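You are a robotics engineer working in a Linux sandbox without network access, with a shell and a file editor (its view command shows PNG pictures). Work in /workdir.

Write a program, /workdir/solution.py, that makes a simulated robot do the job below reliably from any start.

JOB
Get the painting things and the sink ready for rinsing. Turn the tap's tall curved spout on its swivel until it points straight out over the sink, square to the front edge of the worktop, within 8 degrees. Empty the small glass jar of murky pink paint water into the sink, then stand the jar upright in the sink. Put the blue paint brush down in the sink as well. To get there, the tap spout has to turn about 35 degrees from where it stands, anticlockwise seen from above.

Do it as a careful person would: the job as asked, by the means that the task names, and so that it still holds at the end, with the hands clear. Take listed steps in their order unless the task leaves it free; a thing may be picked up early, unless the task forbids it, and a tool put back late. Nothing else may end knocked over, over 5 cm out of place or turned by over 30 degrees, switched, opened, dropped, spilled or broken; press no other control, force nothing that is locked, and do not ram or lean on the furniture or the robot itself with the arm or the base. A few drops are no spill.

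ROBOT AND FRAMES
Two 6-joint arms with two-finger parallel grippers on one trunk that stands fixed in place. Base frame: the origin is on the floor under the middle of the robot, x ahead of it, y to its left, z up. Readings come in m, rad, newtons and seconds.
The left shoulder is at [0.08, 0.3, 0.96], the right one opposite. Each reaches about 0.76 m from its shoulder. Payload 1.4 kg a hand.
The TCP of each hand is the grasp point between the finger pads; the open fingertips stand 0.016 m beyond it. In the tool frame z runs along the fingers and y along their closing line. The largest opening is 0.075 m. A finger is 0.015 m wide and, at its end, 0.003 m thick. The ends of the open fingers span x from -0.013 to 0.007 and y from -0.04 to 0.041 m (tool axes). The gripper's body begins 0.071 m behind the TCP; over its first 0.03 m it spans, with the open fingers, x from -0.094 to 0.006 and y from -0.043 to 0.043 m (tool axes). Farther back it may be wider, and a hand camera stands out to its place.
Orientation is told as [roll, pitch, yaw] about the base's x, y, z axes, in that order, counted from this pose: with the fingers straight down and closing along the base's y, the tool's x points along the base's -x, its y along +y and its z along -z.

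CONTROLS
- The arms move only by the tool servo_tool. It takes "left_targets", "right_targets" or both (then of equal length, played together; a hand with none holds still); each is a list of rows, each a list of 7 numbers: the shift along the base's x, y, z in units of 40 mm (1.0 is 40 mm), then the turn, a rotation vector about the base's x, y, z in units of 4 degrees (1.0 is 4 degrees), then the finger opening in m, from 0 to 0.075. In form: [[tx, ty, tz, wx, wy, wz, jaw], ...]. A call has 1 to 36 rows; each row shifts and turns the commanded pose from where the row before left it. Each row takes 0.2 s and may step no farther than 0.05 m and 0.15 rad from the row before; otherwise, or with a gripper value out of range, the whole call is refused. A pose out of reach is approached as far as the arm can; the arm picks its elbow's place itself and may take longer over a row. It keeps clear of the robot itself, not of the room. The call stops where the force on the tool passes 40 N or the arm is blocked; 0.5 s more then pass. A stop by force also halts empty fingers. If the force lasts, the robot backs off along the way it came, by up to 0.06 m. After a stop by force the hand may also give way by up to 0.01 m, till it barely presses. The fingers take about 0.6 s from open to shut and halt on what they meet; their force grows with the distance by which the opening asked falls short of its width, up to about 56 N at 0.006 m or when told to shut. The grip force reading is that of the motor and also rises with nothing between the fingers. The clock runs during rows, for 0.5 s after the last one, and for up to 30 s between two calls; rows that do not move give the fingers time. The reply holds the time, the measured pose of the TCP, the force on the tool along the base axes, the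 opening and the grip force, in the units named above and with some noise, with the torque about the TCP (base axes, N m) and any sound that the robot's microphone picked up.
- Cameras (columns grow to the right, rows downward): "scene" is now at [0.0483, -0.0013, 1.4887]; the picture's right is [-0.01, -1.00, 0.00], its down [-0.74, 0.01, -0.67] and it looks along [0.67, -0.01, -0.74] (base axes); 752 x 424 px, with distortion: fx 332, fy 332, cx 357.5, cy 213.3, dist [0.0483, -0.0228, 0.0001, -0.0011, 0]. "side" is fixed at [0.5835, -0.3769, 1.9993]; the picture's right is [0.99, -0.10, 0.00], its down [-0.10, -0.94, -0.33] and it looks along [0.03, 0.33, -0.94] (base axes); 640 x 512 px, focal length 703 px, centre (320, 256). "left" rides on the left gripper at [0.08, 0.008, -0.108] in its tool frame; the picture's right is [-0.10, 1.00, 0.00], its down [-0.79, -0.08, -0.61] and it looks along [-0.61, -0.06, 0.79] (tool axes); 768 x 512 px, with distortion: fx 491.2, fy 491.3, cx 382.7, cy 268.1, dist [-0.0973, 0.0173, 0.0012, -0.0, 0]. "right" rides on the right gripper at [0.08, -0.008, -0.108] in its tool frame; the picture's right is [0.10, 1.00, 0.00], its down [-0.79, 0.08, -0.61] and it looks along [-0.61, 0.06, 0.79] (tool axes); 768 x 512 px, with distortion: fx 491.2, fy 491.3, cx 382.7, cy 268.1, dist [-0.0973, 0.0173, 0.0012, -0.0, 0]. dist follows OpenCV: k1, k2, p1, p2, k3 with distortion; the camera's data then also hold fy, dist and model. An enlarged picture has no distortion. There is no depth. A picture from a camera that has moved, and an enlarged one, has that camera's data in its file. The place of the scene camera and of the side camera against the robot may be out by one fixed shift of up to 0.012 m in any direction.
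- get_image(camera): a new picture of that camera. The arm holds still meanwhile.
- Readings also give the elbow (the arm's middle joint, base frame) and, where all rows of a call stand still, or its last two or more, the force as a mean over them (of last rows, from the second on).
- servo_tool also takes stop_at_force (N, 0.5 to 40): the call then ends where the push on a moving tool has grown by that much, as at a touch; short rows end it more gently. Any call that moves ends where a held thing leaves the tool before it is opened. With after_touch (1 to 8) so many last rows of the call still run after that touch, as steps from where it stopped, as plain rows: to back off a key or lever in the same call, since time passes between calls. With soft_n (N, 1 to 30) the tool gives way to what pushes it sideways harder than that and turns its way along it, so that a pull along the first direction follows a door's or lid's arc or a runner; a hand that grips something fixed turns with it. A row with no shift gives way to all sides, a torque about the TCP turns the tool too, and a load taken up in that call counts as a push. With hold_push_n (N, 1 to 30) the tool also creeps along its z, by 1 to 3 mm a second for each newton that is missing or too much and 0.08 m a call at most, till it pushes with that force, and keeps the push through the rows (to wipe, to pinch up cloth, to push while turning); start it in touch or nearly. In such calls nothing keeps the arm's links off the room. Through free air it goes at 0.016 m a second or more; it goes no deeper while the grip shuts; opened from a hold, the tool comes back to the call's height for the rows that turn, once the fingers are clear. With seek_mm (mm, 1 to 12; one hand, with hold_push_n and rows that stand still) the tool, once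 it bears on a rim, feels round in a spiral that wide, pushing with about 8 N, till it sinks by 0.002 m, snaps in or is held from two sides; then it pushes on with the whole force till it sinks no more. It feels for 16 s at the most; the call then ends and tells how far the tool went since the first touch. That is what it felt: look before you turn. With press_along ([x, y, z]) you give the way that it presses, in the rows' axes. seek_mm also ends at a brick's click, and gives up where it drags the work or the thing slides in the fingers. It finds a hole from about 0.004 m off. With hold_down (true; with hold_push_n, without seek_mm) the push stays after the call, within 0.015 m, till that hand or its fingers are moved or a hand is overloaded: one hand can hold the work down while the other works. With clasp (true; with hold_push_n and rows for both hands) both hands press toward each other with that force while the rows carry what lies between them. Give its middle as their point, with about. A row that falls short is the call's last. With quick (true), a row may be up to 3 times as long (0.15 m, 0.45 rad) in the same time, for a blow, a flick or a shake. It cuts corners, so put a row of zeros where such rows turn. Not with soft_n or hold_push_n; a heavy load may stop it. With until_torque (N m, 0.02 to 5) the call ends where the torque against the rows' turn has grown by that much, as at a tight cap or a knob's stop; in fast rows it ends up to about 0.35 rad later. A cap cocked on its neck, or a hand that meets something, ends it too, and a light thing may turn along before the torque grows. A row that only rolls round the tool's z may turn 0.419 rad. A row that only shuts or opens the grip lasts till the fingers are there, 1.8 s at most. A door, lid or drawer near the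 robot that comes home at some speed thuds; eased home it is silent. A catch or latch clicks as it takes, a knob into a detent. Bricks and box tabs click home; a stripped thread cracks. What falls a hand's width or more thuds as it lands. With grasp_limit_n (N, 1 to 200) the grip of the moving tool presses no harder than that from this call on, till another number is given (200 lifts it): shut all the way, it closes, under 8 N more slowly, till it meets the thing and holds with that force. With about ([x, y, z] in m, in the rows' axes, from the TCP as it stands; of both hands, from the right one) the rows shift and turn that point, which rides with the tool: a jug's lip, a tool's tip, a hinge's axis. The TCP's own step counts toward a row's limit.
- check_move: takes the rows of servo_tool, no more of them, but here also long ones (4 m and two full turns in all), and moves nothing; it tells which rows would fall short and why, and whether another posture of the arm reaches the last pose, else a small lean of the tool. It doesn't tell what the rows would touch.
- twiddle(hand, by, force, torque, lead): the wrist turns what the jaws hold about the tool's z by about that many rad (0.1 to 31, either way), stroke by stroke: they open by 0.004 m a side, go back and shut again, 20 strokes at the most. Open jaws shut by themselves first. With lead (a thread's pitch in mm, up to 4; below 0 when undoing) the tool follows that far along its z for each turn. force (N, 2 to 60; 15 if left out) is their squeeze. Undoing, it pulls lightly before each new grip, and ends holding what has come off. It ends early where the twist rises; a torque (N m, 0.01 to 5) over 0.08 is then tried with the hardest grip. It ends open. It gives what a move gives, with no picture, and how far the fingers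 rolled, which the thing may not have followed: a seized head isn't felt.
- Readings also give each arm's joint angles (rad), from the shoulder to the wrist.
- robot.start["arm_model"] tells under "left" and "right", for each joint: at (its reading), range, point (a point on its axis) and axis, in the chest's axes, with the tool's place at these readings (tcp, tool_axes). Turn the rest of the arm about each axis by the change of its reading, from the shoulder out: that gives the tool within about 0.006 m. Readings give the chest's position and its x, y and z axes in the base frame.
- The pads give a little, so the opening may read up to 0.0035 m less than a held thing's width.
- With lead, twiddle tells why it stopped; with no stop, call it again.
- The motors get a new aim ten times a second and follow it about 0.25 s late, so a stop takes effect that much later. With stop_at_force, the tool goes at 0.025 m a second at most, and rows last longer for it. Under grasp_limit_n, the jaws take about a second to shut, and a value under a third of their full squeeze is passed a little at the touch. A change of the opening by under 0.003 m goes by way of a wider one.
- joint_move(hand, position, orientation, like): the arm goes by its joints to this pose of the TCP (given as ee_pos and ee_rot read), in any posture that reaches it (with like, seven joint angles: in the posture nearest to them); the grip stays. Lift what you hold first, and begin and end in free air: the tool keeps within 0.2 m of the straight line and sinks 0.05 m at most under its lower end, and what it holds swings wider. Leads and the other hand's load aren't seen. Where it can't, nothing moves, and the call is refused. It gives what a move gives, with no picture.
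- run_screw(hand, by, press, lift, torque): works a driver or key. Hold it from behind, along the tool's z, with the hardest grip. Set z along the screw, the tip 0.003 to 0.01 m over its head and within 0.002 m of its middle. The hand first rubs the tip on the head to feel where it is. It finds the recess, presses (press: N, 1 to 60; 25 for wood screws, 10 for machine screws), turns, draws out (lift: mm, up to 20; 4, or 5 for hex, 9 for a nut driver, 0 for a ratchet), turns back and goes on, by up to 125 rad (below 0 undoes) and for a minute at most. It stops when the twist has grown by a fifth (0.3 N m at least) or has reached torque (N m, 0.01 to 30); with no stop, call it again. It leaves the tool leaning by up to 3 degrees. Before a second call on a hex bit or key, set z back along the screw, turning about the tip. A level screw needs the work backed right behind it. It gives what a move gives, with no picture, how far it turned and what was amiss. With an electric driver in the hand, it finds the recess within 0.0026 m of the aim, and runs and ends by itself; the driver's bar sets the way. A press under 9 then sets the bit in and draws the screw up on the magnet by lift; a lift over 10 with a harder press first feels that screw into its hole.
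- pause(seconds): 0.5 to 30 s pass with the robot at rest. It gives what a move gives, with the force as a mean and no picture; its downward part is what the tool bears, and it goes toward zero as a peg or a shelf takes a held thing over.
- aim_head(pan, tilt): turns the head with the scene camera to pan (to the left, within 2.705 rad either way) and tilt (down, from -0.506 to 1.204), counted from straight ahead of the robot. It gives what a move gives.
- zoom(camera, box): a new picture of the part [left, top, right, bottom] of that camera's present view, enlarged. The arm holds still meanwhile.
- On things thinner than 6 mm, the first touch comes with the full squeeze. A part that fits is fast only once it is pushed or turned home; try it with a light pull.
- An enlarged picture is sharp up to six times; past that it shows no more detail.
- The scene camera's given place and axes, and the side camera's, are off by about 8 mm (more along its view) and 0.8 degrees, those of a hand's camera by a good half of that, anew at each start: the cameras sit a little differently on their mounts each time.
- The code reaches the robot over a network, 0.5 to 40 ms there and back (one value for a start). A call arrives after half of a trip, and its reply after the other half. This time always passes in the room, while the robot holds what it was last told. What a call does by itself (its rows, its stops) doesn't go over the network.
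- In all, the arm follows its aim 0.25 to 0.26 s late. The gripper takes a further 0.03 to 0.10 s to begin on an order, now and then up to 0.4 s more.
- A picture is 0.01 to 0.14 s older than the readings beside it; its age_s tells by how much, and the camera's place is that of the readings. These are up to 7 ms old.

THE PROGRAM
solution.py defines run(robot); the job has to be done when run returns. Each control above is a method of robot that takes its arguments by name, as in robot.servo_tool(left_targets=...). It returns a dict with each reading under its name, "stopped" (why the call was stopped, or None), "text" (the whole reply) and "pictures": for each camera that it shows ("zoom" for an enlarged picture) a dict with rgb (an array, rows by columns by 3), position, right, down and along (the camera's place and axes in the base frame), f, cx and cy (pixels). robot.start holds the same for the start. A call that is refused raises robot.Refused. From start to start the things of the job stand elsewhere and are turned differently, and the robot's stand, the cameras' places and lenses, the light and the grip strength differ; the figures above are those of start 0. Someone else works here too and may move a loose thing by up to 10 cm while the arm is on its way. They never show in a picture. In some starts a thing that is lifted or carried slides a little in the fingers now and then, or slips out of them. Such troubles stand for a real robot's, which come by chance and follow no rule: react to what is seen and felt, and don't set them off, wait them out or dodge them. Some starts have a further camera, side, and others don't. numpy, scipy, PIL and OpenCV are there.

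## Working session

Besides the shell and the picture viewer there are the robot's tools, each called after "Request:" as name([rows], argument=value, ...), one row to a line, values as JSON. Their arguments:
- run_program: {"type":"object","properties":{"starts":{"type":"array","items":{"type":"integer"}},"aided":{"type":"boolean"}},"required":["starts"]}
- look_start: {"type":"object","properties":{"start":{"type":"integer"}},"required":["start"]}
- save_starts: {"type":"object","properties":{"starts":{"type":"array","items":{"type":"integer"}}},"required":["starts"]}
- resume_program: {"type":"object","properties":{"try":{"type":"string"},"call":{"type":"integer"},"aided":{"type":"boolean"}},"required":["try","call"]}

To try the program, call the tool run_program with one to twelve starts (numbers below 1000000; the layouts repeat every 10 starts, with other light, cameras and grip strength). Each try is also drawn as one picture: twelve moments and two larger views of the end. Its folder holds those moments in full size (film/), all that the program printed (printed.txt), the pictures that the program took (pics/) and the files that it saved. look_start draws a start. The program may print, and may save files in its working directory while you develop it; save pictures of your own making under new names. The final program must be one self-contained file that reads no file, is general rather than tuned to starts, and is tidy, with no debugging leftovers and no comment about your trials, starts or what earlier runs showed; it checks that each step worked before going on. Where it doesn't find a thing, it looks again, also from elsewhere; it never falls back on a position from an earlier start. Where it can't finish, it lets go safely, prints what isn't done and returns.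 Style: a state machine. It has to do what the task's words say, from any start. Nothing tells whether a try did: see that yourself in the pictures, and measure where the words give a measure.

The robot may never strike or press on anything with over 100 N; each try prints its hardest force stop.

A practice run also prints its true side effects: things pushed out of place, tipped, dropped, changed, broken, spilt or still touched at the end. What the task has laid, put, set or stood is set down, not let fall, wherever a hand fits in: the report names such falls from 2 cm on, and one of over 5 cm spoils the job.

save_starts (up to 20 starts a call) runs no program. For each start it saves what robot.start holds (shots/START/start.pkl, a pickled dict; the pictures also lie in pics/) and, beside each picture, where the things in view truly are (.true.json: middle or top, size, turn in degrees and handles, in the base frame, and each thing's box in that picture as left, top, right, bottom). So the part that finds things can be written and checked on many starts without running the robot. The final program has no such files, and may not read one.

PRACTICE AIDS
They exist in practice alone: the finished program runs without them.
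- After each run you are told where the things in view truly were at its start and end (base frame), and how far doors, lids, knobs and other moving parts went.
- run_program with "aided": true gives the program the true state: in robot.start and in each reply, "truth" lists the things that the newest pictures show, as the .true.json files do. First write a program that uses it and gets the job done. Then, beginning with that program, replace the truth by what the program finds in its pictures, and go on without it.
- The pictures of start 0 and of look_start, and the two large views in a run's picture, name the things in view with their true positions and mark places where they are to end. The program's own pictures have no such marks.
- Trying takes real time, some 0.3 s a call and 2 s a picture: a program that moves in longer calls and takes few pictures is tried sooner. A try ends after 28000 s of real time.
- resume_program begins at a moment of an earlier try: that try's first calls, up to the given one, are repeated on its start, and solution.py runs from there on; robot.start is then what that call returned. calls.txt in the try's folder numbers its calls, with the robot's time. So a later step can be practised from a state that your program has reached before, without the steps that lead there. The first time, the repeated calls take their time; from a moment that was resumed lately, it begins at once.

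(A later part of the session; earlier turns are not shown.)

```bash
cd /workdir && cat src/g_job.py
```

```text
# ---------------------------------------------------------------------------------------------
# The job
# ---------------------------------------------------------------------------------------------

class State(Enum):
    RAISE_ARMS = auto()
    FIND_SINK = auto()
    SURVEY = auto()
    SEARCH = auto()
    CALIBRATE = auto()
    TURN_SPOUT = auto()
    PICK_JAR = auto()
    EMPTY_JAR = auto()
    STAND_JAR = auto()
    PICK_BRUSH = auto()
    LAY_BRUSH = auto()
    RECOVER = auto()
    GIVE_UP = auto()
    DONE = auto()


class Job:
    """Each state is a method of the same name that returns the next state.

    SURVEY follows every step: it looks at the result and goes on to the first step that is not done.
    A Setback in a step leads to RECOVER, which frees the hand and goes back to SURVEY.
    """

    AFTER_SETBACK = {State.RAISE_ARMS: State.RAISE_ARMS, State.FIND_SINK: State.FIND_SINK, State.GIVE_UP: State.DONE}
    MOST_VISITS = {State.RAISE_ARMS: 2, State.FIND_SINK: 2, State.SURVEY: 30, State.RECOVER: 15}

    def __init__(self, robot):
        self.robot, self.rng = robot, np.random.default_rng(0)
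        self.head, self.arms = Head(robot), [Arm(robot, "left"), Arm(robot, "right")]
        self.room = Room(0.0, [])
        self.pan = self.overview = None                 # the head's place for a survey, and its picture
        self.spout = self.jar = self.brush = None       # what has been seen since the last survey began
        self.arm = None                                 # the arm at work
        self.pick = self.pour = self.lay = None         # its ways with the thing that it takes
        self.side = None                                # the side of the jar that it pinches

    def run(self):
        state, visits = State.RAISE_ARMS, Counter()
        while state is not State.DONE:
            visits[state] += 1
            if visits[state] > self.MOST_VISITS.get(state, 7):
                state = State.GIVE_UP
            try:
                state = getattr(self, state.name.lower())()
            except (Setback, self.robot.Refused) as setback:
                print(f"{state.name}: {setback}")
                state = self.AFTER_SETBACK.get(state, State.RECOVER)

    # Getting to know the room.

    def raise_arms(self):
        for arm in self.arms:
            arm.calibrate_camera(View(self.robot.start["pictures"][arm.side]))
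            arm.rise()
            arm.move(np.linspace(arm.goal, arm.PARKED, 12), arm.BRISK)
        return State.FIND_SINK

    def find_sink(self):
        if not any(self.head.aim(pan) for pan in (self.robot.start["head pan, tilt"][0], 0.0, -0.4, 0.4)):
            raise Setback("the sink is not in sight")
        self.pan = bearing([0, 0.15, 0] - self.head.base)
        for arm in self.arms:
            arm.error[6:9] = self.head.base
        return State.SURVEY

    def survey(self):
        for arm in self.arms:
            arm.park(self.room)
        self.arm = self.spout = self.jar = self.brush = None
        if not any(self.head.aim(self.pan + change) for change in (0.0, -0.15, 0.15)):
            raise Setback("the sink is not in sight")
        self.overview = self.head.look()
        self._find_things(self.overview, self.head.zoom)
        self._find_clutter()
        return self._next_step()

    def search(self):
        for view, zoom in self._other_views():
            self._find_things(view, zoom)
            if self._next_step() is not State.SEARCH:
                for arm in self.arms:
                    arm.park(self.room)
                self._find_clutter()
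                return self._next_step()
        return State.GIVE_UP

    def calibrate(self):
        arm = self.arm = next(arm for arm in self.arms if not arm.calibrated)
        for _ in range(8):
            arm.travel(plan_calibration(arm, self.room, self.rng), self.room)
            view = arm.look()
            arm.calibrate_camera(view)
            arm.calibrate_joints(view)
            if arm.calibrated:
                break
        return State.SURVEY

    def _other_views(self):
        for change in (0.45, -0.45):
            if self.head.aim(self.pan + change):
                yield self.head.look(), self.head.zoom
        for arm in self.arms:
            for joints in plan_search(arm, self.room, self.rng):
                arm.travel(joints, self.room)
                view = arm.look()
                yield view, lambda point, radius: view
            arm.park(self.room)

    def _find_things(self, view, zoom):
        """Look for whatever has not been seen yet. zoom(point, radius) gives a closer view."""
        if self.spout is None and view.shows(spout_line(0.0)).all():
            self.spout = find_spout(zoom(TAP + [-BEND_RADIUS, 0, BEND_Z], 0.2))
        self.jar = self.jar or find_jar(view, zoom, self.room.jar)
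        self.brush = self.brush or find_brush(view)
        if self.brush is None and view.shows(DRAIN):
            self.brush = find_brush(zoom(DRAIN, 0.25))
        self.room = Room(self.room.spout if self.spout is None else self.spout, self.room.posts, self.jar or self.room.jar)

    def _find_clutter(self):
        known = [thing.balls() for thing in (self.jar, self.brush) if thing]
        known += [balls_at(*arm.balls(arm.PARKED, arm.hand)) for arm in self.arms]
        self.room.posts = find_clutter(self.overview, np.vstack(known))

    def _steps_left(self):
        """The steps that are not seen to be done, in their order, each with the state that begins it."""
        steps = [("turn the spout straight", State.TURN_SPOUT, self.spout, lambda spout: abs(spout) < STRAIGHT),
                 ("empty the jar into the sink", State.PICK_JAR, self.jar, lambda jar: not jar.full),
                 ("stand the jar in the sink", State.PICK_JAR, self.jar, lambda jar: jar.in_sink),
                 ("put the brush in the sink", State.PICK_BRUSH, self.brush, lambda brush: brush.in_sink)]
        return {words: State.SEARCH if thing is None else state
                for words, state, thing, done in steps if thing is None or not done(thing)}

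    def _next_step(self):
        if not all(arm.calibrated for arm in self.arms):
            return State.CALIBRATE
        return next(iter(self._steps_left().values()), State.DONE)

    # The steps.

    def turn_spout(self):
        swing = choose([plan_swing(arm, self.room) for arm in self.arms], "reach the spout")
        arm = self.arm = swing.arm
        arm.travel(swing.first_joints, self.room)
        arm.follow(*swing[1])
        arm.settle(0.003)
        arm.grip(force=20)
        if abs(arm.gap - 2 * TUBE_RADIUS) > 0.009:
            raise Setback("the fingers missed the spout")
        arm.follow(*swing[2:-1], arm.SLOW)
        arm.settle(0.003, most=0.2)
        arm.move(arm.joints, arm.SLOW)
        arm.open()
        arm.follow(*swing[-1])
        self.room.spout = bearing(TAP - swing.positions[-2])
        return State.SURVEY

    def pick_jar(self):
        options = {}
        for arm, side in itertools.product(self.arms, (1, -1)):
            pick, stand = plan_jar_pick(arm, self.room, side), plan_jar_stand(arm, self.room, side)
            if pick.leading_to(stand).ease > 0:
                pour = plan_pour(arm, self.room, pick, side)
                options[pick.leading_to(pour, stand)] = side, pour
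        self.pick = choose(options, "take the jar")
        self.side, self.pour = options[self.pick]
        arm = self.arm = self.pick.arm
        arm.open(PINCH_GAP)
        arm.travel(self.pick.first_joints, self.room)
        rim = fit_rim(arm.look(), self.jar.rim, (0.015, 0.015, 0.008))
        if rim is None or length(rim - self.jar.rim) > 0.025:
            raise Setback("the jar is not where it was")
        self.pick = self.pick.shifted(rim - self.jar.rim)
        arm.follow(*self.pick[1], arm.STEADY)
        arm.follow(*self.pick[2], arm.SLOW)
        arm.settle(0.002, most=0.03)
        arm.grip()
        if not LEAST_PINCH < arm.gap < 0.016 or (self.jar.full and not self._holds_water()):
            raise Setback("the fingers missed the jar's wall")
        arm.load = pinched_jar(self.side).balls()
        arm.follow(*self.pick[3], arm.SLOW, FULL_WEIGHT if self.jar.full else EMPTY_WEIGHT)
        arm.settle(0.008)
        if arm.gap < LEAST_PINCH:
            raise Setback("the jar slides in the fingers")
        arm.follow(*self.pour[:5], arm.STEADY)
        return State.EMPTY_JAR

    def empty_jar(self):
        arm = self.arm
        arm.follow(*self.pour[5:9])
        arm.follow(*self.pour[9:], arm.STEADY, EMPTY_WEIGHT)
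        self.robot.pause(seconds=2.5)
        arm.follow(*self.pour[:3:-1], arm.BRISK)
        return State.EMPTY_JAR if self._holds_water() else State.STAND_JAR

    def stand_jar(self):
        """Stand the jar down, leaning the hand less by as much as the jar has pivoted in the fingers."""
        arm = self.arm
        leans = PINCH_LEAN - PIVOT_PER_GAP * np.linspace(arm.first_gap - arm.gap, 0, 3)
        options = {plan_jar_stand(arm, self.room, self.side, lean).liked(-5 * lean): lean for lean in leans}
        stand = choose(options, "stand the jar in the sink")
        self.room.jar = pinched_jar(self.side, options[stand]).carried(*stand[2])
        self._set_down(stand, self.room.without_jar())
        return State.SURVEY

    def pick_brush(self):
        self.pick, self.lay = plan_brush_move(self.arms, self.room, self.brush)
        arm = self.arm = self.pick.arm
        arm.open(BRUSH_GAP)
        arm.travel(self.pick.first_joints, self.room)
        arm.follow(*self.pick[1])
        self._aim_at_brush()
        arm.follow(*self.pick[2], arm.SLOW)
        arm.settle(most=0.025)
        self._aim_at_brush()
        arm.grip()
        if not 0.002 < arm.gap < 0.012:
            raise Setback("the fingers missed the brush")
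        position, axes = arm.pose
        arm.load = balls_at((self.brush.balls()[::3, :3] - position) @ axes, 0.008)
        arm.follow(*self.pick[3], arm.SLOW)
        return State.LAY_BRUSH

    def lay_brush(self):
        self._set_down(self.lay, self.room, opening=0.018)
        return State.SURVEY

    def _holds_water(self):
        view = self.arm.look()
        return shows_water(view, pinched_jar(self.side).carried(*self.arm.pose))

    def _aim_at_brush(self):
        shift = fit_brush(self.arm.look(), self.brush)
        if shift is None:
            raise Setback("the brush is not where it was")
        self.pick, self.brush.middle = self.pick.shifted(shift), self.brush.middle + shift

    def _set_down(self, way, room, opening=None):
        """Set down what the hand holds by a way of four poses: over a place, just over it, down, and off."""
        arm = self.arm
        arm.travel(way.first_joints, room)
        arm.follow(*way[1:3], arm.SLOW)
        arm.follow(*way[2], weight=0.0)
        arm.settle(0.007, most=0.02)
        if arm.pose[0][2] > way.positions[2, 2] + 0.03:
            raise Setback("the hand does not get down")
        arm.open(opening)
        arm.follow(*way[3], arm.SLOW)

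    # When something goes wrong.

    def recover(self):
        """Put back what the hand still holds, open it and draw it back."""
        if self.arm and self.arm.holds:
            room = self.room.without_jar() if self.arm.weight else self.room
            self._set_down(self.pick.reordered([3, 3, 2, 1]), room)
        self._free_hand()
        return State.SURVEY

    def give_up(self):
        print("Not seen to be done:", "; ".join(self._steps_left()))
        if self.arm and self.arm.holds:
            self.arm.lower(self.room.without_jar())
        self._free_hand()
        return State.DONE

    def _free_hand(self):
        if self.arm:
            self.arm.open()
            withdrawal = plan_withdrawal(self.arm, self.room)
            if withdrawal.ease > 0:
                self.arm.follow(*withdrawal[:])


def run(robot):
    Job(robot).run()
```

```bash
cd /workdir && cat src/a_geometry.py src/b_cameras.py
```

```text
"""Get the painting things and the sink ready for rinsing.

The job is a state machine (class Job): turn the spout, empty the jar, stand it in the sink and lay
the brush beside it. The sink is found first, and the head camera and both arms are then calibrated
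against its edges. All places are in the sink's frame: the origin is on the floor under the middle
of the bowl, x runs toward the wall, y to the left and z up. Units are m, rad and N.
"""

import copy
import itertools
from collections import Counter
from dataclasses import dataclass, replace
from enum import Enum, auto

import cv2
import numpy as np
from scipy import ndimage
from scipy.optimize import least_squares
from scipy.spatial.transform import Rotation, Slerp

# The worktop and the sink.
WORKTOP_Z, DECK_Z, FLOOR_Z = 0.91, 0.913, 0.74
WORKTOP_FRONT, WORKTOP_BACK = -0.3165, 0.308
DECK_FRONT, DECK_BACK, DECK_SIDE = -0.2255, 0.2865, 0.271
BOWL_TOP, BOWL_FLOOR = np.array([0.187, 0.232]), np.array([0.165, 0.21])
DRAIN, DRAIN_RADIUS, DRAIN_SEAL_RADIUS = np.array([0.03, 0.0, FLOOR_Z]), 0.046, 0.031

# The tap.
TAP = np.array([0.235, 0.0, 0.0])
BEND_RADIUS, BEND_Z, NOZZLE_Z, TUBE_RADIUS = 0.095, 1.166, 1.115, 0.012

# The jar and the brush.
JAR_HEIGHT, JAR_RADIUS, RIM_RADIUS = 0.095, 0.041, 0.0324
FULL_WEIGHT, EMPTY_WEIGHT = 3.4, 1.7
BRUSH_LENGTH, HANDLE_LENGTH, HANDLE_RADIUS = 0.18, 0.127, 0.004

# The robot.
OPEN, FINGERTIP, FINGER_EDGE, TRUNK_RADIUS = 0.075, 0.016, 0.006, 0.12
FINGERS_DOWN = np.diag([-1.0, 1.0, -1.0])

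# How the things are handled. The jar is wider than the jaws, so its wall is pinched from above.
STRAIGHT = np.radians(5)        # the spout is straight within this angle
PINCH_LEAN = np.radians(40)     # the fingers lean forward by this angle, for the sake of reach
PINCH_BANK = np.radians(15)     # and outward by this one, along the jar's shoulder
PINCH_DEPTH = 0.03              # their tips go so far under the rim
PINCH_GAP = 0.036               # and pass the wall with this opening
LEAST_PINCH = 0.007             # shut closer than this, they hold too little of the curved wall
PIVOT_PER_GAP = 55.0            # as the jar pivots toward the line of the fingers, they close further
POUR_TILT = np.radians(117)     # at this tilt the jar's shoulder runs dry as well
BRUSH_GAP = 0.028               # the fingers go round the brush with this opening

UP = np.array([0.0, 0.0, 1.0])
ALL_WAYS = Rotation.create_group("I").apply([0.8, 0.48, 0.36])


# ---------------------------------------------------------------------------------------------
# Geometry
# ---------------------------------------------------------------------------------------------

def length(v):
    return np.linalg.norm(v, axis=-1)


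def unit(v):
    return np.asarray(v, float) / (length(v)[..., None] + 1e-12)


def times(amounts, vectors):
    return np.asarray(amounts, float)[..., None] * vectors


def turn(vector):
    return Rotation.from_rotvec(np.reshape(vector, (-1, 3))).as_matrix().reshape(*np.shape(vector), 3)


def turn_vector(matrix):
    return Rotation.from_matrix(np.reshape(matrix, (-1, 3, 3))).as_rotvec().reshape(np.shape(matrix)[:-1])


def apply(matrices, vectors):
    return np.einsum("...ij,...j->...i", matrices, vectors)


def heading(angle):
    return np.stack([np.cos(angle), np.sin(angle), np.zeros_like(angle)], -1)


def bearing(v):
    return np.arctan2(v[..., 1], v[..., 0])


def combinations(*choices):
    """One array for each list of choices, together holding every combination."""
    return [axis.ravel() for axis in np.meshgrid(*choices, indexing="ij")]


def tool_axes(yaw, lean, bank=0.0):
    """Fingers down, then leant forward, then banked sideways, then turned to face along yaw."""
    return turn(times(yaw, UP)) @ turn(times(bank, [1, 0, 0])) @ turn(times(lean, [0, -1, 0])) @ FINGERS_DOWN


def inside_bowl(points, half, corner=0.045):
    """How far points lie within a rounded rectangle about the bowl's middle; negative outside."""
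    over = np.abs(points[..., :2]) - half + corner
    return corner - length(np.maximum(over, 0)) - np.minimum(over.max(-1), 0)


def balls_at(points, radius):
    return np.column_stack([points, np.broadcast_to(radius, len(points))])


def spout_line(angle):
    """The middle line of the spout from its foot to its outlet; angle 0 is straight out."""
    bend = np.linspace(0, np.pi, 19)
    out = BEND_RADIUS * np.r_[0, 1 - np.cos(bend), 2]
    height = np.r_[1.0, BEND_Z + BEND_RADIUS * np.sin(bend), NOZZLE_Z + TUBE_RADIUS]
    return TAP - np.outer(out, heading(angle)) + np.outer(height, UP)


def evolve(score, guesses, rounds, rng):
    """Improve a crowd of guesses by differential evolution, and return it with the best first."""
    guesses = guesses.copy()
    values = score(guesses)
    for _ in range(rounds):
        leaders = guesses[rng.choice(np.argsort(-values)[:len(values) // 5], len(values))]
        trials = guesses + 0.5 * (leaders - guesses + rng.permutation(guesses) - rng.permutation(guesses))
        trial_values = score(trials)
        better = trial_values > values
        guesses[better], values[better] = trials[better], trial_values[better]
    return guesses[np.argsort(-values)]


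# ---------------------------------------------------------------------------------------------
# Cameras and their calibration
# ---------------------------------------------------------------------------------------------

class View:
    """A picture and the camera that took it."""

    def __init__(self, picture):
        self.rgb = np.asarray(picture["rgb"])
        self.position = np.array(picture["position"], float)
        self.axes = turn(turn_vector(np.array([picture[k] for k in ("right", "down", "along")]).T))
        self.focal = np.array([picture["f"], picture.get("fy", picture["f"])], float)
        self.centre = np.array([picture["cx"], picture["cy"]], float)
        self.dist = np.array(picture.get("dist", np.zeros(5)), float)

    def placed(self, position, axes):
        other = copy.copy(self)
        other.position, other.axes = position, axes
        return other

    def nudged(self, error):
        return self.placed(self.position + error[:3], turn(error[3:]) @ self.axes)

    def project(self, points):
        local = (np.asarray(points, float) - self.position) @ self.axes
        depth = np.maximum(local[..., 2], 1e-3)
        x, y = local[..., 0] / depth, local[..., 1] / depth
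        k1, k2, p1, p2, k3 = self.dist
        r2 = np.minimum(x * x + y * y, 2.5)
        gain = 1 + r2 * (k1 + r2 * (k2 + r2 * k3))
        u = x * gain + 2 * p1 * x * y + p2 * (r2 + 2 * x * x)
        v = y * gain + 2 * p2 * x * y + p1 * (r2 + 2 * y * y)
        return np.clip(np.stack([u, v], -1) * self.focal + self.centre, -2e4, 2e4)

    def on_level(self, pixels, height):
        """Where the rays of these pixels meet a level plane."""
        flat = (np.reshape(pixels, (-1, 1, 2)) - self.centre) / self.focal
        flat = cv2.undistortPoints(flat, np.eye(3), self.dist).reshape(-1, 2)
        rays = np.column_stack([flat, np.ones(len(flat))]) @ self.axes.T
        return self.position + rays * (height - self.position[2]) / np.minimum(rays[:, 2:], -1e-3)

    def scale(self, point):
        """Pixels for each metre at a point."""
        return self.focal[0] / max((point - self.position) @ self.axes[:, 2], 0.02)

    def shows(self, points, margin=10):
        pixels = self.project(points)
        ahead = (points - self.position) @ self.axes[:, 2] > 0.02
        return ahead & ((pixels > margin) & (pixels < np.array(self.rgb.shape[1::-1]) - margin)).all(-1)

    def covered(self, balls):
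        """The pixels that some balls, rows of x, y, z and radius, hide."""
        mask = np.zeros(self.rgb.shape[:2], np.uint8)
        for ball in balls[self.shows(balls[:, :3], -200)]:
            skin = self.project(ball[:3] + ball[3] * ALL_WAYS)
            cv2.fillConvexPoly(mask, cv2.convexHull(np.int32(skin * 8)), 1, shift=3)
        return mask > 0

    def logs(self, blur=0.7):
        return cv2.GaussianBlur(np.log(self.rgb.astype(np.float32) + 10), (0, 0), blur)

    def whiteness(self, blur=0.7):
        return self.logs(blur) @ np.float32([0.15, 0.25, 0.6])


def sample(image, pixels):
    """The image's values at the pixels; not a number outside it."""
    return ndimage.map_coordinates(image, [pixels[..., 1], pixels[..., 0]], order=1, cval=np.nan)


class Outline:
    """Straight edges of a known thing, each running so that its brighter side is on the left."""

    def __init__(self, edges):
        self.points = np.vstack([np.linspace(a, b, n + 2)[1:-1] for a, b, n in edges])
        self.along = np.vstack([np.tile(unit(np.subtract(b, a)), (n, 1)) for a, b, n in edges])
        self.edge = np.repeat(np.arange(len(edges)), [n for _, _, n in edges])

    def in_view(self, view):
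        pixels = view.project(self.points)
        return pixels, unit(view.project(self.points + 1e-3 * self.along) - pixels)[:, ::-1] * [1, -1]

    def trace(self, view, image, reach):
        """Seek each edge point across its edge: the pixels, their normals, and which were found."""
        pixels, normals = self.in_view(view)
        offsets = np.arange(-reach - 1, reach + 1.01, 0.25)
        profile = sample(image, pixels[:, None] + offsets[:, None] * normals[:, None])
        rise, offsets = np.nan_to_num(profile[:, 8:] - profile[:, :-8]), offsets[4:-4]
        best = (np.sqrt(np.maximum(rise, 0)) * (1 - 0.4 * (offsets / reach) ** 2)).argmax(1)
        found = (rise[np.arange(len(best)), best] > 0.05) & np.isfinite(profile).all(1)
        return pixels + offsets[best, None] * normals, normals, found


def sink_outline():
    def rectangle(front, back, side, z, corner, n):
        return [((front + corner, side, z), (back - corner, side, z), n),
                ((back, side - corner, z), (back, corner - side, z), n // 2),
                ((back - corner, -side, z), (front + corner, -side, z), n),
                ((front, corner - side, z), (front, side - corner, z), n)]

    seal = DRAIN + DRAIN_SEAL_RADIUS * heading(np.linspace(2 * np.pi, 0, 21))
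    return Outline([((WORKTOP_FRONT, 0.7, WORKTOP_Z), (WORKTOP_FRONT, -0.7, WORKTOP_Z), 80),
                    ((WORKTOP_BACK, -0.8, WORKTOP_Z), (WORKTOP_BACK, 0.8, WORKTOP_Z), 60),
                    *rectangle(DECK_FRONT, DECK_BACK, DECK_SIDE, WORKTOP_Z, 0.015, 36),
                    *rectangle(-BOWL_TOP[0], *BOWL_TOP, WORKTOP_Z + 0.001, 0.045, 16),
                    *[(a, b, 1) for a, b in zip(seal, seal[1:])]])


def finger_corners(side, gap):
    """The corners of a finger's silhouette in its hand's camera, in tool axes."""
    corners = np.array([(0.006, 0.0228, -0.0473), (0.006, 0.0076, -0.0107), (0.006, 0.0029, 0.016),
                        (0.006, 0.0, 0.016), (-0.0071, 0.0, 0.016), (-0.0504, 0.002, -0.035)])
    return (corners + [0, gap / 2, 0]) * [1, side, 1]


def finger_outline(gap):
    edges = []
    for side in (1, -1):
        corners = finger_corners(side, gap)
        edges += [(*(b, a)[::side], n) for a, b, n in zip(corners, corners[1:], (14, 12, 2, 5, 14))]
    return Outline(edges)


def finger_mask(view, gap):
    """The pixels of a hand camera, placed in tool axes, that its own gripper hides."""
    mask = np.zeros(view.rgb.shape[:2], np.uint8)
    parts = [np.vstack([finger_corners(side, gap), (0.007, side * (gap / 2 + 0.034), -0.06)]) for side in (1, -1)]
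    for part in parts + [list(itertools.product((-0.05, 0.007), (-0.07, 0.07), (-0.058, -0.075)))]:
        cv2.fillConvexPoly(mask, cv2.convexHull(np.int32(view.project(part))), 1)
    return cv2.dilate(mask, np.ones((25, 25), np.uint8)) > 0


SINK_OUTLINE = sink_outline()


def match_outline(view, image, outline, doubt, coarsest):
    """Search from coarse to fine for the shift and turn of the camera that lay the outline on the image."""
    rng = np.random.default_rng(coarsest)
    root = np.linalg.cholesky(doubt + 1e-10 * np.eye(6))
    pixels, normals = outline.in_view(view)
    near = (np.abs(pixels - view.centre) < view.centre + 120).all(1)
    points, normals = outline.points[near] - view.position, normals[near]
    known = np.isfinite(image)

    def scorer(width):
        soft = (cv2.GaussianBlur(np.nan_to_num(image), (0, 0), width / 2)
                / (cv2.GaussianBlur(known.astype(np.float32), (0, 0), width / 2) + 1e-6))
        soft[~known] = np.nan

        def score(guesses):
            errors = guesses @ root.T
            at = view.project((points - errors[:, None, :3]) @ turn(errors[:, 3:]) + view.position)
            contrast = np.nan_to_num(sample(soft, at + width * normals) - sample(soft, at - width * normals))
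            return np.tanh(contrast / 0.2).sum(1) - 0.4 * (guesses ** 2).sum(1)
        return score

    guesses = rng.standard_normal((2000, 6))
    for width, rounds, keep in zip(np.geomspace(coarsest, 2.5, 5), (0, 8, 12, 12, 8), (250, 200, 120, 80, 1)):
        guesses = evolve(scorer(width), guesses, rounds, rng)[:keep]
    return root @ guesses[0]


def calibrate(place, image, outline, error, doubt):
    """Fit the errors of a camera's place to an outline in its image.

    place(error) gives the view, and doubt is the covariance of the errors so far. Returns the new
    errors, their covariance, and the share of the outline in view that lies on edges of the image,
    all from the best of several attempts.
    """
    view = place(error)
    others = [place(error + 1e-5 * step) for step in np.eye(len(error))]
    effect = np.array([np.r_[other.position - view.position, turn_vector(other.axes @ view.axes.T)]
                       for other in others]).T / 1e-5
    view_doubt = effect @ doubt @ effect.T
    gain, weights = doubt @ effect.T @ np.linalg.inv(view_doubt), np.linalg.inv(np.linalg.cholesky(doubt))

    def misses(guess, seen, normals, found):
        return ((place(guess).project(outline.points) - seen) * normals).sum(1)[found]

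    def cost(guess, reach, traced):
        miss = misses(guess, *traced)
        return np.r_[0.5 * miss / np.sqrt(1 + (2.5 * miss / reach) ** 2), weights @ (guess - error)]

    def attempt(coarsest):
        fitted = error + gain @ match_outline(view, image, outline, view_doubt, coarsest)
        for reach in (8, 5, 3, 2):
            traced = outline.trace(place(fitted), image, reach)
            fit = least_squares(cost, fitted, x_scale=0.01, max_nfev=8, args=(reach, traced))
            fitted = fit.x
        in_view = np.isfinite(sample(image, place(fitted).project(outline.points))).sum()
        share = (np.abs(misses(fitted, *traced)) < 1.3).sum() / max(in_view, 80)
        return fitted, np.linalg.inv(fit.jac.T @ fit.jac), share

    return max(map(attempt, (16, 10, 6, 4)), key=lambda result: result[2])
```

```bash
cd /workdir && cat src/c_finding.py src/d_model.py
```

```text
# ---------------------------------------------------------------------------------------------
# Finding the things
# ---------------------------------------------------------------------------------------------

@dataclass(eq=False)
class Jar:
    rim: np.ndarray
    axis: np.ndarray
    full: bool = False

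    @property
    def in_sink(self):
        return self.rim[2] < WORKTOP_Z

    def balls(self):
        return balls_at(self.rim - np.outer([0.034, 0.07], self.axis), 0.047)

    def carried(self, position, axes):
        """Where a jar that is given in tool axes is at this pose of the tool."""
        return Jar(position + apply(axes, self.rim), apply(axes, self.axis))

    def post(self):
        return (*self.rim, JAR_RADIUS)


@dataclass(eq=False)
class Brush:
    middle: np.ndarray
    direction: float

    @property
    def in_sink(self):
        return self.middle[2] < (WORKTOP_Z + FLOOR_Z) / 2

    def balls(self):
        along = np.linspace(-BRUSH_LENGTH / 2, BRUSH_LENGTH / 2, 16)
        return balls_at(self.middle + np.outer(along, heading(self.direction)), 0.012)


def blobs(mask, least):
    """The pixels of each patch of a mask that has at least so many, the largest first."""
    _, labels, stats, _ = cv2.connectedComponentsWithStats(mask.astype(np.uint8))
    sizes = stats[1:, cv2.CC_STAT_AREA]
    return [np.argwhere(labels == k + 1)[:, ::-1] for k in np.argsort(-sizes) if sizes[k] >= least]


def tint(view, channel, against):
    """How much one colour outweighs another, counted from the picture's bright parts."""
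    logs = view.logs(1.0)
    excess, darkest = logs[..., channel] - logs[..., against], logs.min(-1)
    return excess - np.median(excess[darkest >= np.percentile(darkest, 85)])


def busyness(view, blur=1.0):
    return np.hypot(*np.gradient(view.logs(blur).mean(-1)))


def on_worktop(points, margin=0.0):
    x, y = points[..., 0], points[..., 1]
    return (x > WORKTOP_FRONT + margin) & (x < WORKTOP_BACK - margin) & (np.abs(y) < 0.95)


def resting_level(view, pixel, height):
    """The level of the surface under what a pixel shows at some height over it, or None."""
    if inside_bowl(view.on_level(pixel, DECK_Z + height)[0], BOWL_TOP) > 0:
        return FLOOR_Z
    point = view.on_level(pixel, WORKTOP_Z + height)[0]
    if not on_worktop(point):
        return None
    return DECK_Z if point[0] > DECK_FRONT and abs(point[1]) < DECK_SIDE else WORKTOP_Z


def find_spout(view):
    """The spout's angle, from its glinting shape before the plain wall; None if it does not show."""
    width = 2 * TUBE_RADIUS * view.scale(TAP + [-BEND_RADIUS, 0, BEND_Z])
    grey = cv2.GaussianBlur(view.rgb[..., 1], (0, 0), 1.0)
    wall = cv2.medianBlur(grey, 2 * int(3 * width) + 1)
    odd = np.abs(np.log((grey + 10.0) / (wall + 10.0))) + 4 * busyness(view)
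    votes = np.tanh((odd - 0.15) / 0.08)

    def shape(angle):
        line = np.int32(8 * view.project(spout_line(angle)))
        return cv2.polylines(np.zeros_like(grey), [line], False, 1, int(round(width)), shift=3) > 0

    best = max(np.radians(np.arange(-75, 75, 0.5)), key=lambda angle: votes[shape(angle)].sum())
    return best if votes[shape(best)].mean() > 0.5 else None


def find_water(view):
    """About where the rim is of a jar with pink water in it, or None."""
    pink = ndimage.binary_opening(tint(view, 0, 1) > 0.2, iterations=2)
    for pixels in blobs(pink, 40):
        level = resting_level(view, pixels.mean(0), 0.028)
        if level is not None:
            water = view.on_level(pixels.mean(0), level + 0.028)[0]
            if 0.035 < np.sqrt(len(pixels)) / view.scale(water) < 0.12:
                return np.r_[water[:2], level + JAR_HEIGHT]
    return None


def shows_water(view, jar):
    """Whether a close view shows pink water in the lower half of the jar."""
    inside = jar.rim - 0.065 * jar.axis + 0.015 * ALL_WAYS
    return np.mean(sample(tint(view, 0, 1), view.project(inside)) > 0.12) > 0.4


def rim_scorer(view, near, blur):
    """A function that tells how well the jar's dark rim shows round given middles."""
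    scale = view.scale(near)
    image, width = view.logs(max(blur * scale, 0.6))[..., 0], max((0.0015 + 2 * blur) * scale, 2)
    circle = RIM_RADIUS * heading(np.linspace(0, 2 * np.pi, 40, endpoint=False))

    def score(rims):
        pixels = view.project(rims[:, None] + circle)
        across = width * unit(np.roll(pixels, 1, 1) - np.roll(pixels, -1, 1))[..., ::-1] * [1, -1]
        dip = np.minimum(sample(image, pixels + across), sample(image, pixels - across)) - sample(image, pixels)
        return np.tanh(np.maximum(np.nan_to_num(dip), -0.02) / 0.15).mean(1)
    return score


def fit_rim(view, guess, spread, least=0.45):
    """The middle of an upright jar's rim, sought so far along x, y and z round the guess, or None."""
    rng = np.random.default_rng(0)
    rims = guess + spread * rng.uniform(-1, 1, (int(3000 + 1e6 * spread[0] * spread[1]), 3))
    for blur, rounds, keep in ((0.001, 0, 300), (0.0006, 8, 150), (0.0003, 20, 1)):
        score = rim_scorer(view, guess, blur)
        rims = evolve(score, rims, rounds, rng)[:keep]
    return rims[0] if score(rims)[0] > least else None


def find_jar(view, zoom, last):
    """The upright jar, sought over pink water, round where it last was and in the bowl, or None."""
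    water = find_water(view)
    areas = [(water, 0.025), (last and last.rim, 0.1), ((FLOOR_Z + JAR_HEIGHT) * UP, 0.17)]
    for guess, spread in areas:
        if guess is not None and view.shows(guess):
            rim = fit_rim(zoom(guess, spread + 0.07), guess, (spread, spread, 0))
            if rim is not None:
                return Jar(rim, UP, full=water is not None and length(rim - water) < JAR_RADIUS)
    return None


def find_brush(view):
    """The brush, known by its thin blue handle with the black ferrule at one end, or None."""
    blue, light = tint(view, 2, 0), view.logs()[..., 2]
    for pixels in itertools.chain.from_iterable(blobs(blue > least, 20) for least in (0.2, 0.1, 0.4)):
        level = resting_level(view, pixels.mean(0), HANDLE_RADIUS)
        if level is None:
            continue
        points = view.on_level(pixels, level + HANDLE_RADIUS)
        centre = points.mean(0)
        ways = np.linalg.svd(points - centre, full_matrices=False)[2]
        along, across, _ = ways @ (points - centre).T
        if not 0.5 < np.ptp(along) / HANDLE_LENGTH < 1.25 or across.std() > 0.006:
            continue
        ends = [(centre + along.max() * ways[0], ways[0]), (centre + along.min() * ways[0], -ways[0])]
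        beyond = [np.median(sample(light, view.project(end + np.outer([0.008, 0.012, 0.016, 0.02], way))))
                  for end, way in ends]
        around = centre + 0.07 * ALL_WAYS * [1, 1, 0]
        if abs(beyond[0] - beyond[1]) > 0.2 and np.mean(sample(blue, view.project(around)) > 0.3) < 0.25:
            end, way = ends[int(np.argmin(beyond))]
            middle = end - (HANDLE_LENGTH - BRUSH_LENGTH / 2) * way
            return Brush(np.r_[middle[:2], level], bearing(way))
    return None


def fit_brush(view, brush):
    """The sideways shift that lays the brush on a dark line in a close view; None if there is no such line."""
    shifts = times(np.linspace(-0.025, 0.025, 51), heading(brush.direction + np.pi / 2))
    line = brush.middle + HANDLE_RADIUS * UP + times(np.linspace(-0.05, 0.05, 11), heading(brush.direction))
    profiles = sample(view.logs(2.0)[..., 0], view.project(line[view.shows(line), None] + shifts))
    dips = np.nan_to_num(np.array([profiles[:, :-20], profiles[:, 20:]]) - profiles[:, 10:-10])
    best = ndimage.gaussian_filter1d(np.tanh(np.maximum(dips.min(0), 0) / 0.4).sum(0), 3).argmax()
    dark = ndimage.maximum_filter1d(dips.mean(0), 9)[:, best] > 0.25
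    return shifts[best + 10] if dark.sum() >= max(len(dark) - 1, 3) else None


def find_clutter(view, known):
    """Posts (x, y, top, radius) round whatever stands on the worktop besides the known balls."""
    height, width = view.rgb.shape[:2]
    ground = view.on_level(np.mgrid[:height, :width][::-1].reshape(2, -1).T, WORKTOP_Z).reshape(height, width, 3)
    deck = (ground[..., 0] > DECK_FRONT - 0.025) & (np.abs(ground[..., 1]) < DECK_SIDE + 0.025)
    hidden = ndimage.binary_dilation(view.covered(known), iterations=12)
    edges = (busyness(view, 1.3) > 0.025) & on_worktop(ground, 0.03) & ~deck & ~hidden
    x, y = combinations(np.arange(WORKTOP_FRONT, WORKTOP_BACK, 0.01), np.arange(-1, 1, 0.01))
    columns = np.column_stack([x, y, 0 * x + WORKTOP_Z])[:, None] + np.outer(np.arange(0, 0.25, 0.02), UP)
    posts = []
    for pixels in blobs(ndimage.binary_dilation(edges, iterations=4), 400):
        shape = cv2.fillConvexPoly(np.zeros((height, width)), cv2.convexHull(np.int32(pixels)), 1)
        tall = 0.02 * np.cumprod(sample(shape, view.project(columns)) > 0.5, axis=1).sum(1)
        if tall.max() > 0.05:
            middle, radius = cv2.minEnclosingCircle(np.float32(columns[tall > 0.05, 0, :2]))
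            posts.append((*middle, WORKTOP_Z + tall.max(), radius))
    return posts


# ---------------------------------------------------------------------------------------------
# Models of the arm and of the room
# ---------------------------------------------------------------------------------------------

def palm_balls(gap):
    """Balls, in tool axes, that cover the gripper and its camera up to the roots of the fingers."""
    middle = [(0.08, 0, -0.118, 0.026), (0.04, 0, -0.122, 0.012), (-0.044, 0, -0.105, 0.033)]
    half = np.array([(-0.011, gap / 2 + 0.016, -0.058, 0.018), (-0.05, gap / 2 + 0.016, -0.06, 0.018),
                     (-0.02, 0.022, -0.078, 0.022), (-0.072, 0.022, -0.078, 0.024)])
    return np.vstack([middle, half, half * [1, -1, 1, 1]])


def hand_balls(gap):
    finger = np.array([(-0.002, gap / 2 + 0.002, 0.009, 0.008), (-0.014, gap / 2 + 0.005, -0.022, 0.018)])
    return np.vstack([palm_balls(gap), finger, finger * [1, -1, 1, 1]])


class Kinematics:
    """Forward and closed-form inverse kinematics of one arm, in the base frame, from the robot's own model."""

    LEAST_BEND = 0.15
    STIFFNESS = np.array([80, 80, 80, 10, 10, 10])

    def __init__(self, model, chest):
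        used = [i for i, axis in enumerate(model["axis"]) if np.any(axis)]
        self.at = np.array(model["at"])[used]
        self.low, self.high = np.array(model["range"])[used].T
        self.points = np.array(model["point"])[used] + chest
        self.axes = unit(np.array(model["axis"])[used])
        self.tcp = np.array(model["tcp"]) + chest
        self.tool = turn(turn_vector(np.array(model["tool_axes"]).T))
        self.base, self.shoulder, elbow, wrist, yoke, flange = self.points
        hub = flange + self.axes[5] * ((yoke - flange) @ self.axes[5])
        self.upper, self.fore, self.link = length(np.diff([self.shoulder, elbow, wrist, hub], axis=0))
        self.hub = self.tool.T @ (hub - self.tcp)
        fingers = self.tool[:, 2]
        self.signs = np.sign([self.axes[0][2], 1, 1, 1,
                              self.axes[4] @ np.cross(fingers, self.axes[1]), self.axes[5] @ fingers])
        self.zero = self.at - self.signs * self._angles(self.tcp, self.tool)
        self.low[2] = self.zero[2] + self.LEAST_BEND
        self.link_balls = {1: balls_at(np.linspace(self.shoulder, elbow, 4)[2:], [0.04, 0.055]),
                           2: balls_at(np.linspace(elbow, wrist, 6)[1:], [0.036] * 4 + [0.046]),
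                           3: balls_at([hub, hub + 1.4 * (yoke - hub)], 0.04)}

    def _angles(self, position, axes):
        hub = position + axes @ self.hub
        swing = bearing(hub - self.base)
        out, side, fingers = heading(swing), heading(swing + np.pi / 2), axes[..., 2]
        pitch = (np.arctan2((fingers * out).sum(-1), fingers[..., 2]) + np.pi / 4) % (2 * np.pi) - np.pi / 4
        yaw = np.arcsin(np.clip((fingers * side).sum(-1), -1, 1))
        roll = np.arctan2((axes[..., 0] * side).sum(-1), (axes[..., 1] * side).sum(-1))
        far = length((hub - self.base)[..., :2]) - length((self.shoulder - self.base)[:2]) - self.link * np.sin(pitch)
        high = hub[..., 2] - self.shoulder[2] - self.link * np.cos(pitch)
        cosine = (far ** 2 + high ** 2 - self.upper ** 2 - self.fore ** 2) / (2 * self.upper * self.fore)
        bend = np.arccos(np.clip(cosine, -1, 1))
        lift = np.arctan2(far, high) - np.arctan2(self.fore * np.sin(bend), self.upper + self.fore * np.cos(bend))
        return np.stack([swing, lift, bend, pitch - lift - bend, yaw, roll], -1)

    def inverse(self, position, axes):
        return self.zero + self.signs * self._angles(position, axes)

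    def slack(self, joints):
        """How far the joints are from their nearest end; a stretched elbow counts as one."""
        return np.minimum(joints - self.low, self.high - joints).min(-1)

    def _links(self, joints):
        turned, shifted = np.eye(3), np.zeros(3)
        for k, (point, axis) in enumerate(zip(self.points, self.axes)):
            step = turn((joints[..., k, None] - self.at[k]) * axis)
            turned, shifted = turned @ step, shifted + apply(turned, point - step @ point)
            yield turned, shifted

    def forward(self, joints):
        *_, (turned, shifted) = self._links(joints)
        return turned @ self.tcp + shifted, turned @ self.tool

    def sag(self, joints):
        """How far each joint gives way for each newton that hangs on the TCP."""
        heights = self.forward(joints[..., None, :] + 1e-4 * np.eye(7, 6))[0][..., 2]
        return (heights[..., :6] - heights[..., 6:]) / 1e-4 / self.STIFFNESS

    def balls(self, joints, hand):
        """The middles and radii of balls that cover the arm, with those of the hand given in tool axes."""
        parts = {**self.link_balls, 5: balls_at(self.tcp + hand[:, :3] @ self.tool.T, hand[:, 3])}
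        middles = [parts[k][:, :3] @ np.swapaxes(turned, -1, -2) + shifted[..., None, :]
                   for k, (turned, shifted) in enumerate(self._links(joints)) if k in parts]
        return np.concatenate(middles, -2), np.vstack(list(parts.values()))[:, 3]


@dataclass(eq=False)
class Room:
    """What the arms must keep clear of. A post is an upright cylinder: x, y, top and radius."""

    spout: float
    posts: list
    jar: Jar = None

    TAP_POSTS = [(TAP[0], 0, BEND_Z, TUBE_RADIUS), (TAP[0], -0.025, 1.07, 0.05)]

    def without_jar(self):
        return replace(self, jar=None)

    def distance(self, points):
        def corner(a, b):
            return np.where((a > 0) & (b > 0), np.hypot(a, b), np.maximum(a, b))

        x, y, z = np.moveaxis(points, -1, 0)
        taper = np.clip((DECK_Z - z) / (DECK_Z - FLOOR_Z), 0, 1) * (BOWL_TOP - BOWL_FLOOR)[0]
        furniture = corner(np.maximum(inside_bowl(points, BOWL_TOP) - taper, WORKTOP_FRONT - x), z - DECK_Z)
        out = (TAP - points) @ heading(self.spout) - BEND_RADIUS
        off_tube = np.where(z > BEND_Z, np.hypot(out, z - BEND_Z) - BEND_RADIUS,
                            np.hypot(out - BEND_RADIUS, np.maximum(NOZZLE_Z + TUBE_RADIUS - z, 0)))
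        spout = np.hypot(off_tube, (TAP - points) @ heading(self.spout + np.pi / 2)) - TUBE_RADIUS
        distances = [furniture, spout, z - FLOOR_Z, WORKTOP_BACK - x]
        posts = self.TAP_POSTS + self.posts + ([self.jar.post()] if self.jar else [])
        distances += [corner(np.hypot(x - a, y - b) - radius, z - top) for a, b, top, radius in posts]
        return np.min(distances, axis=0)
```

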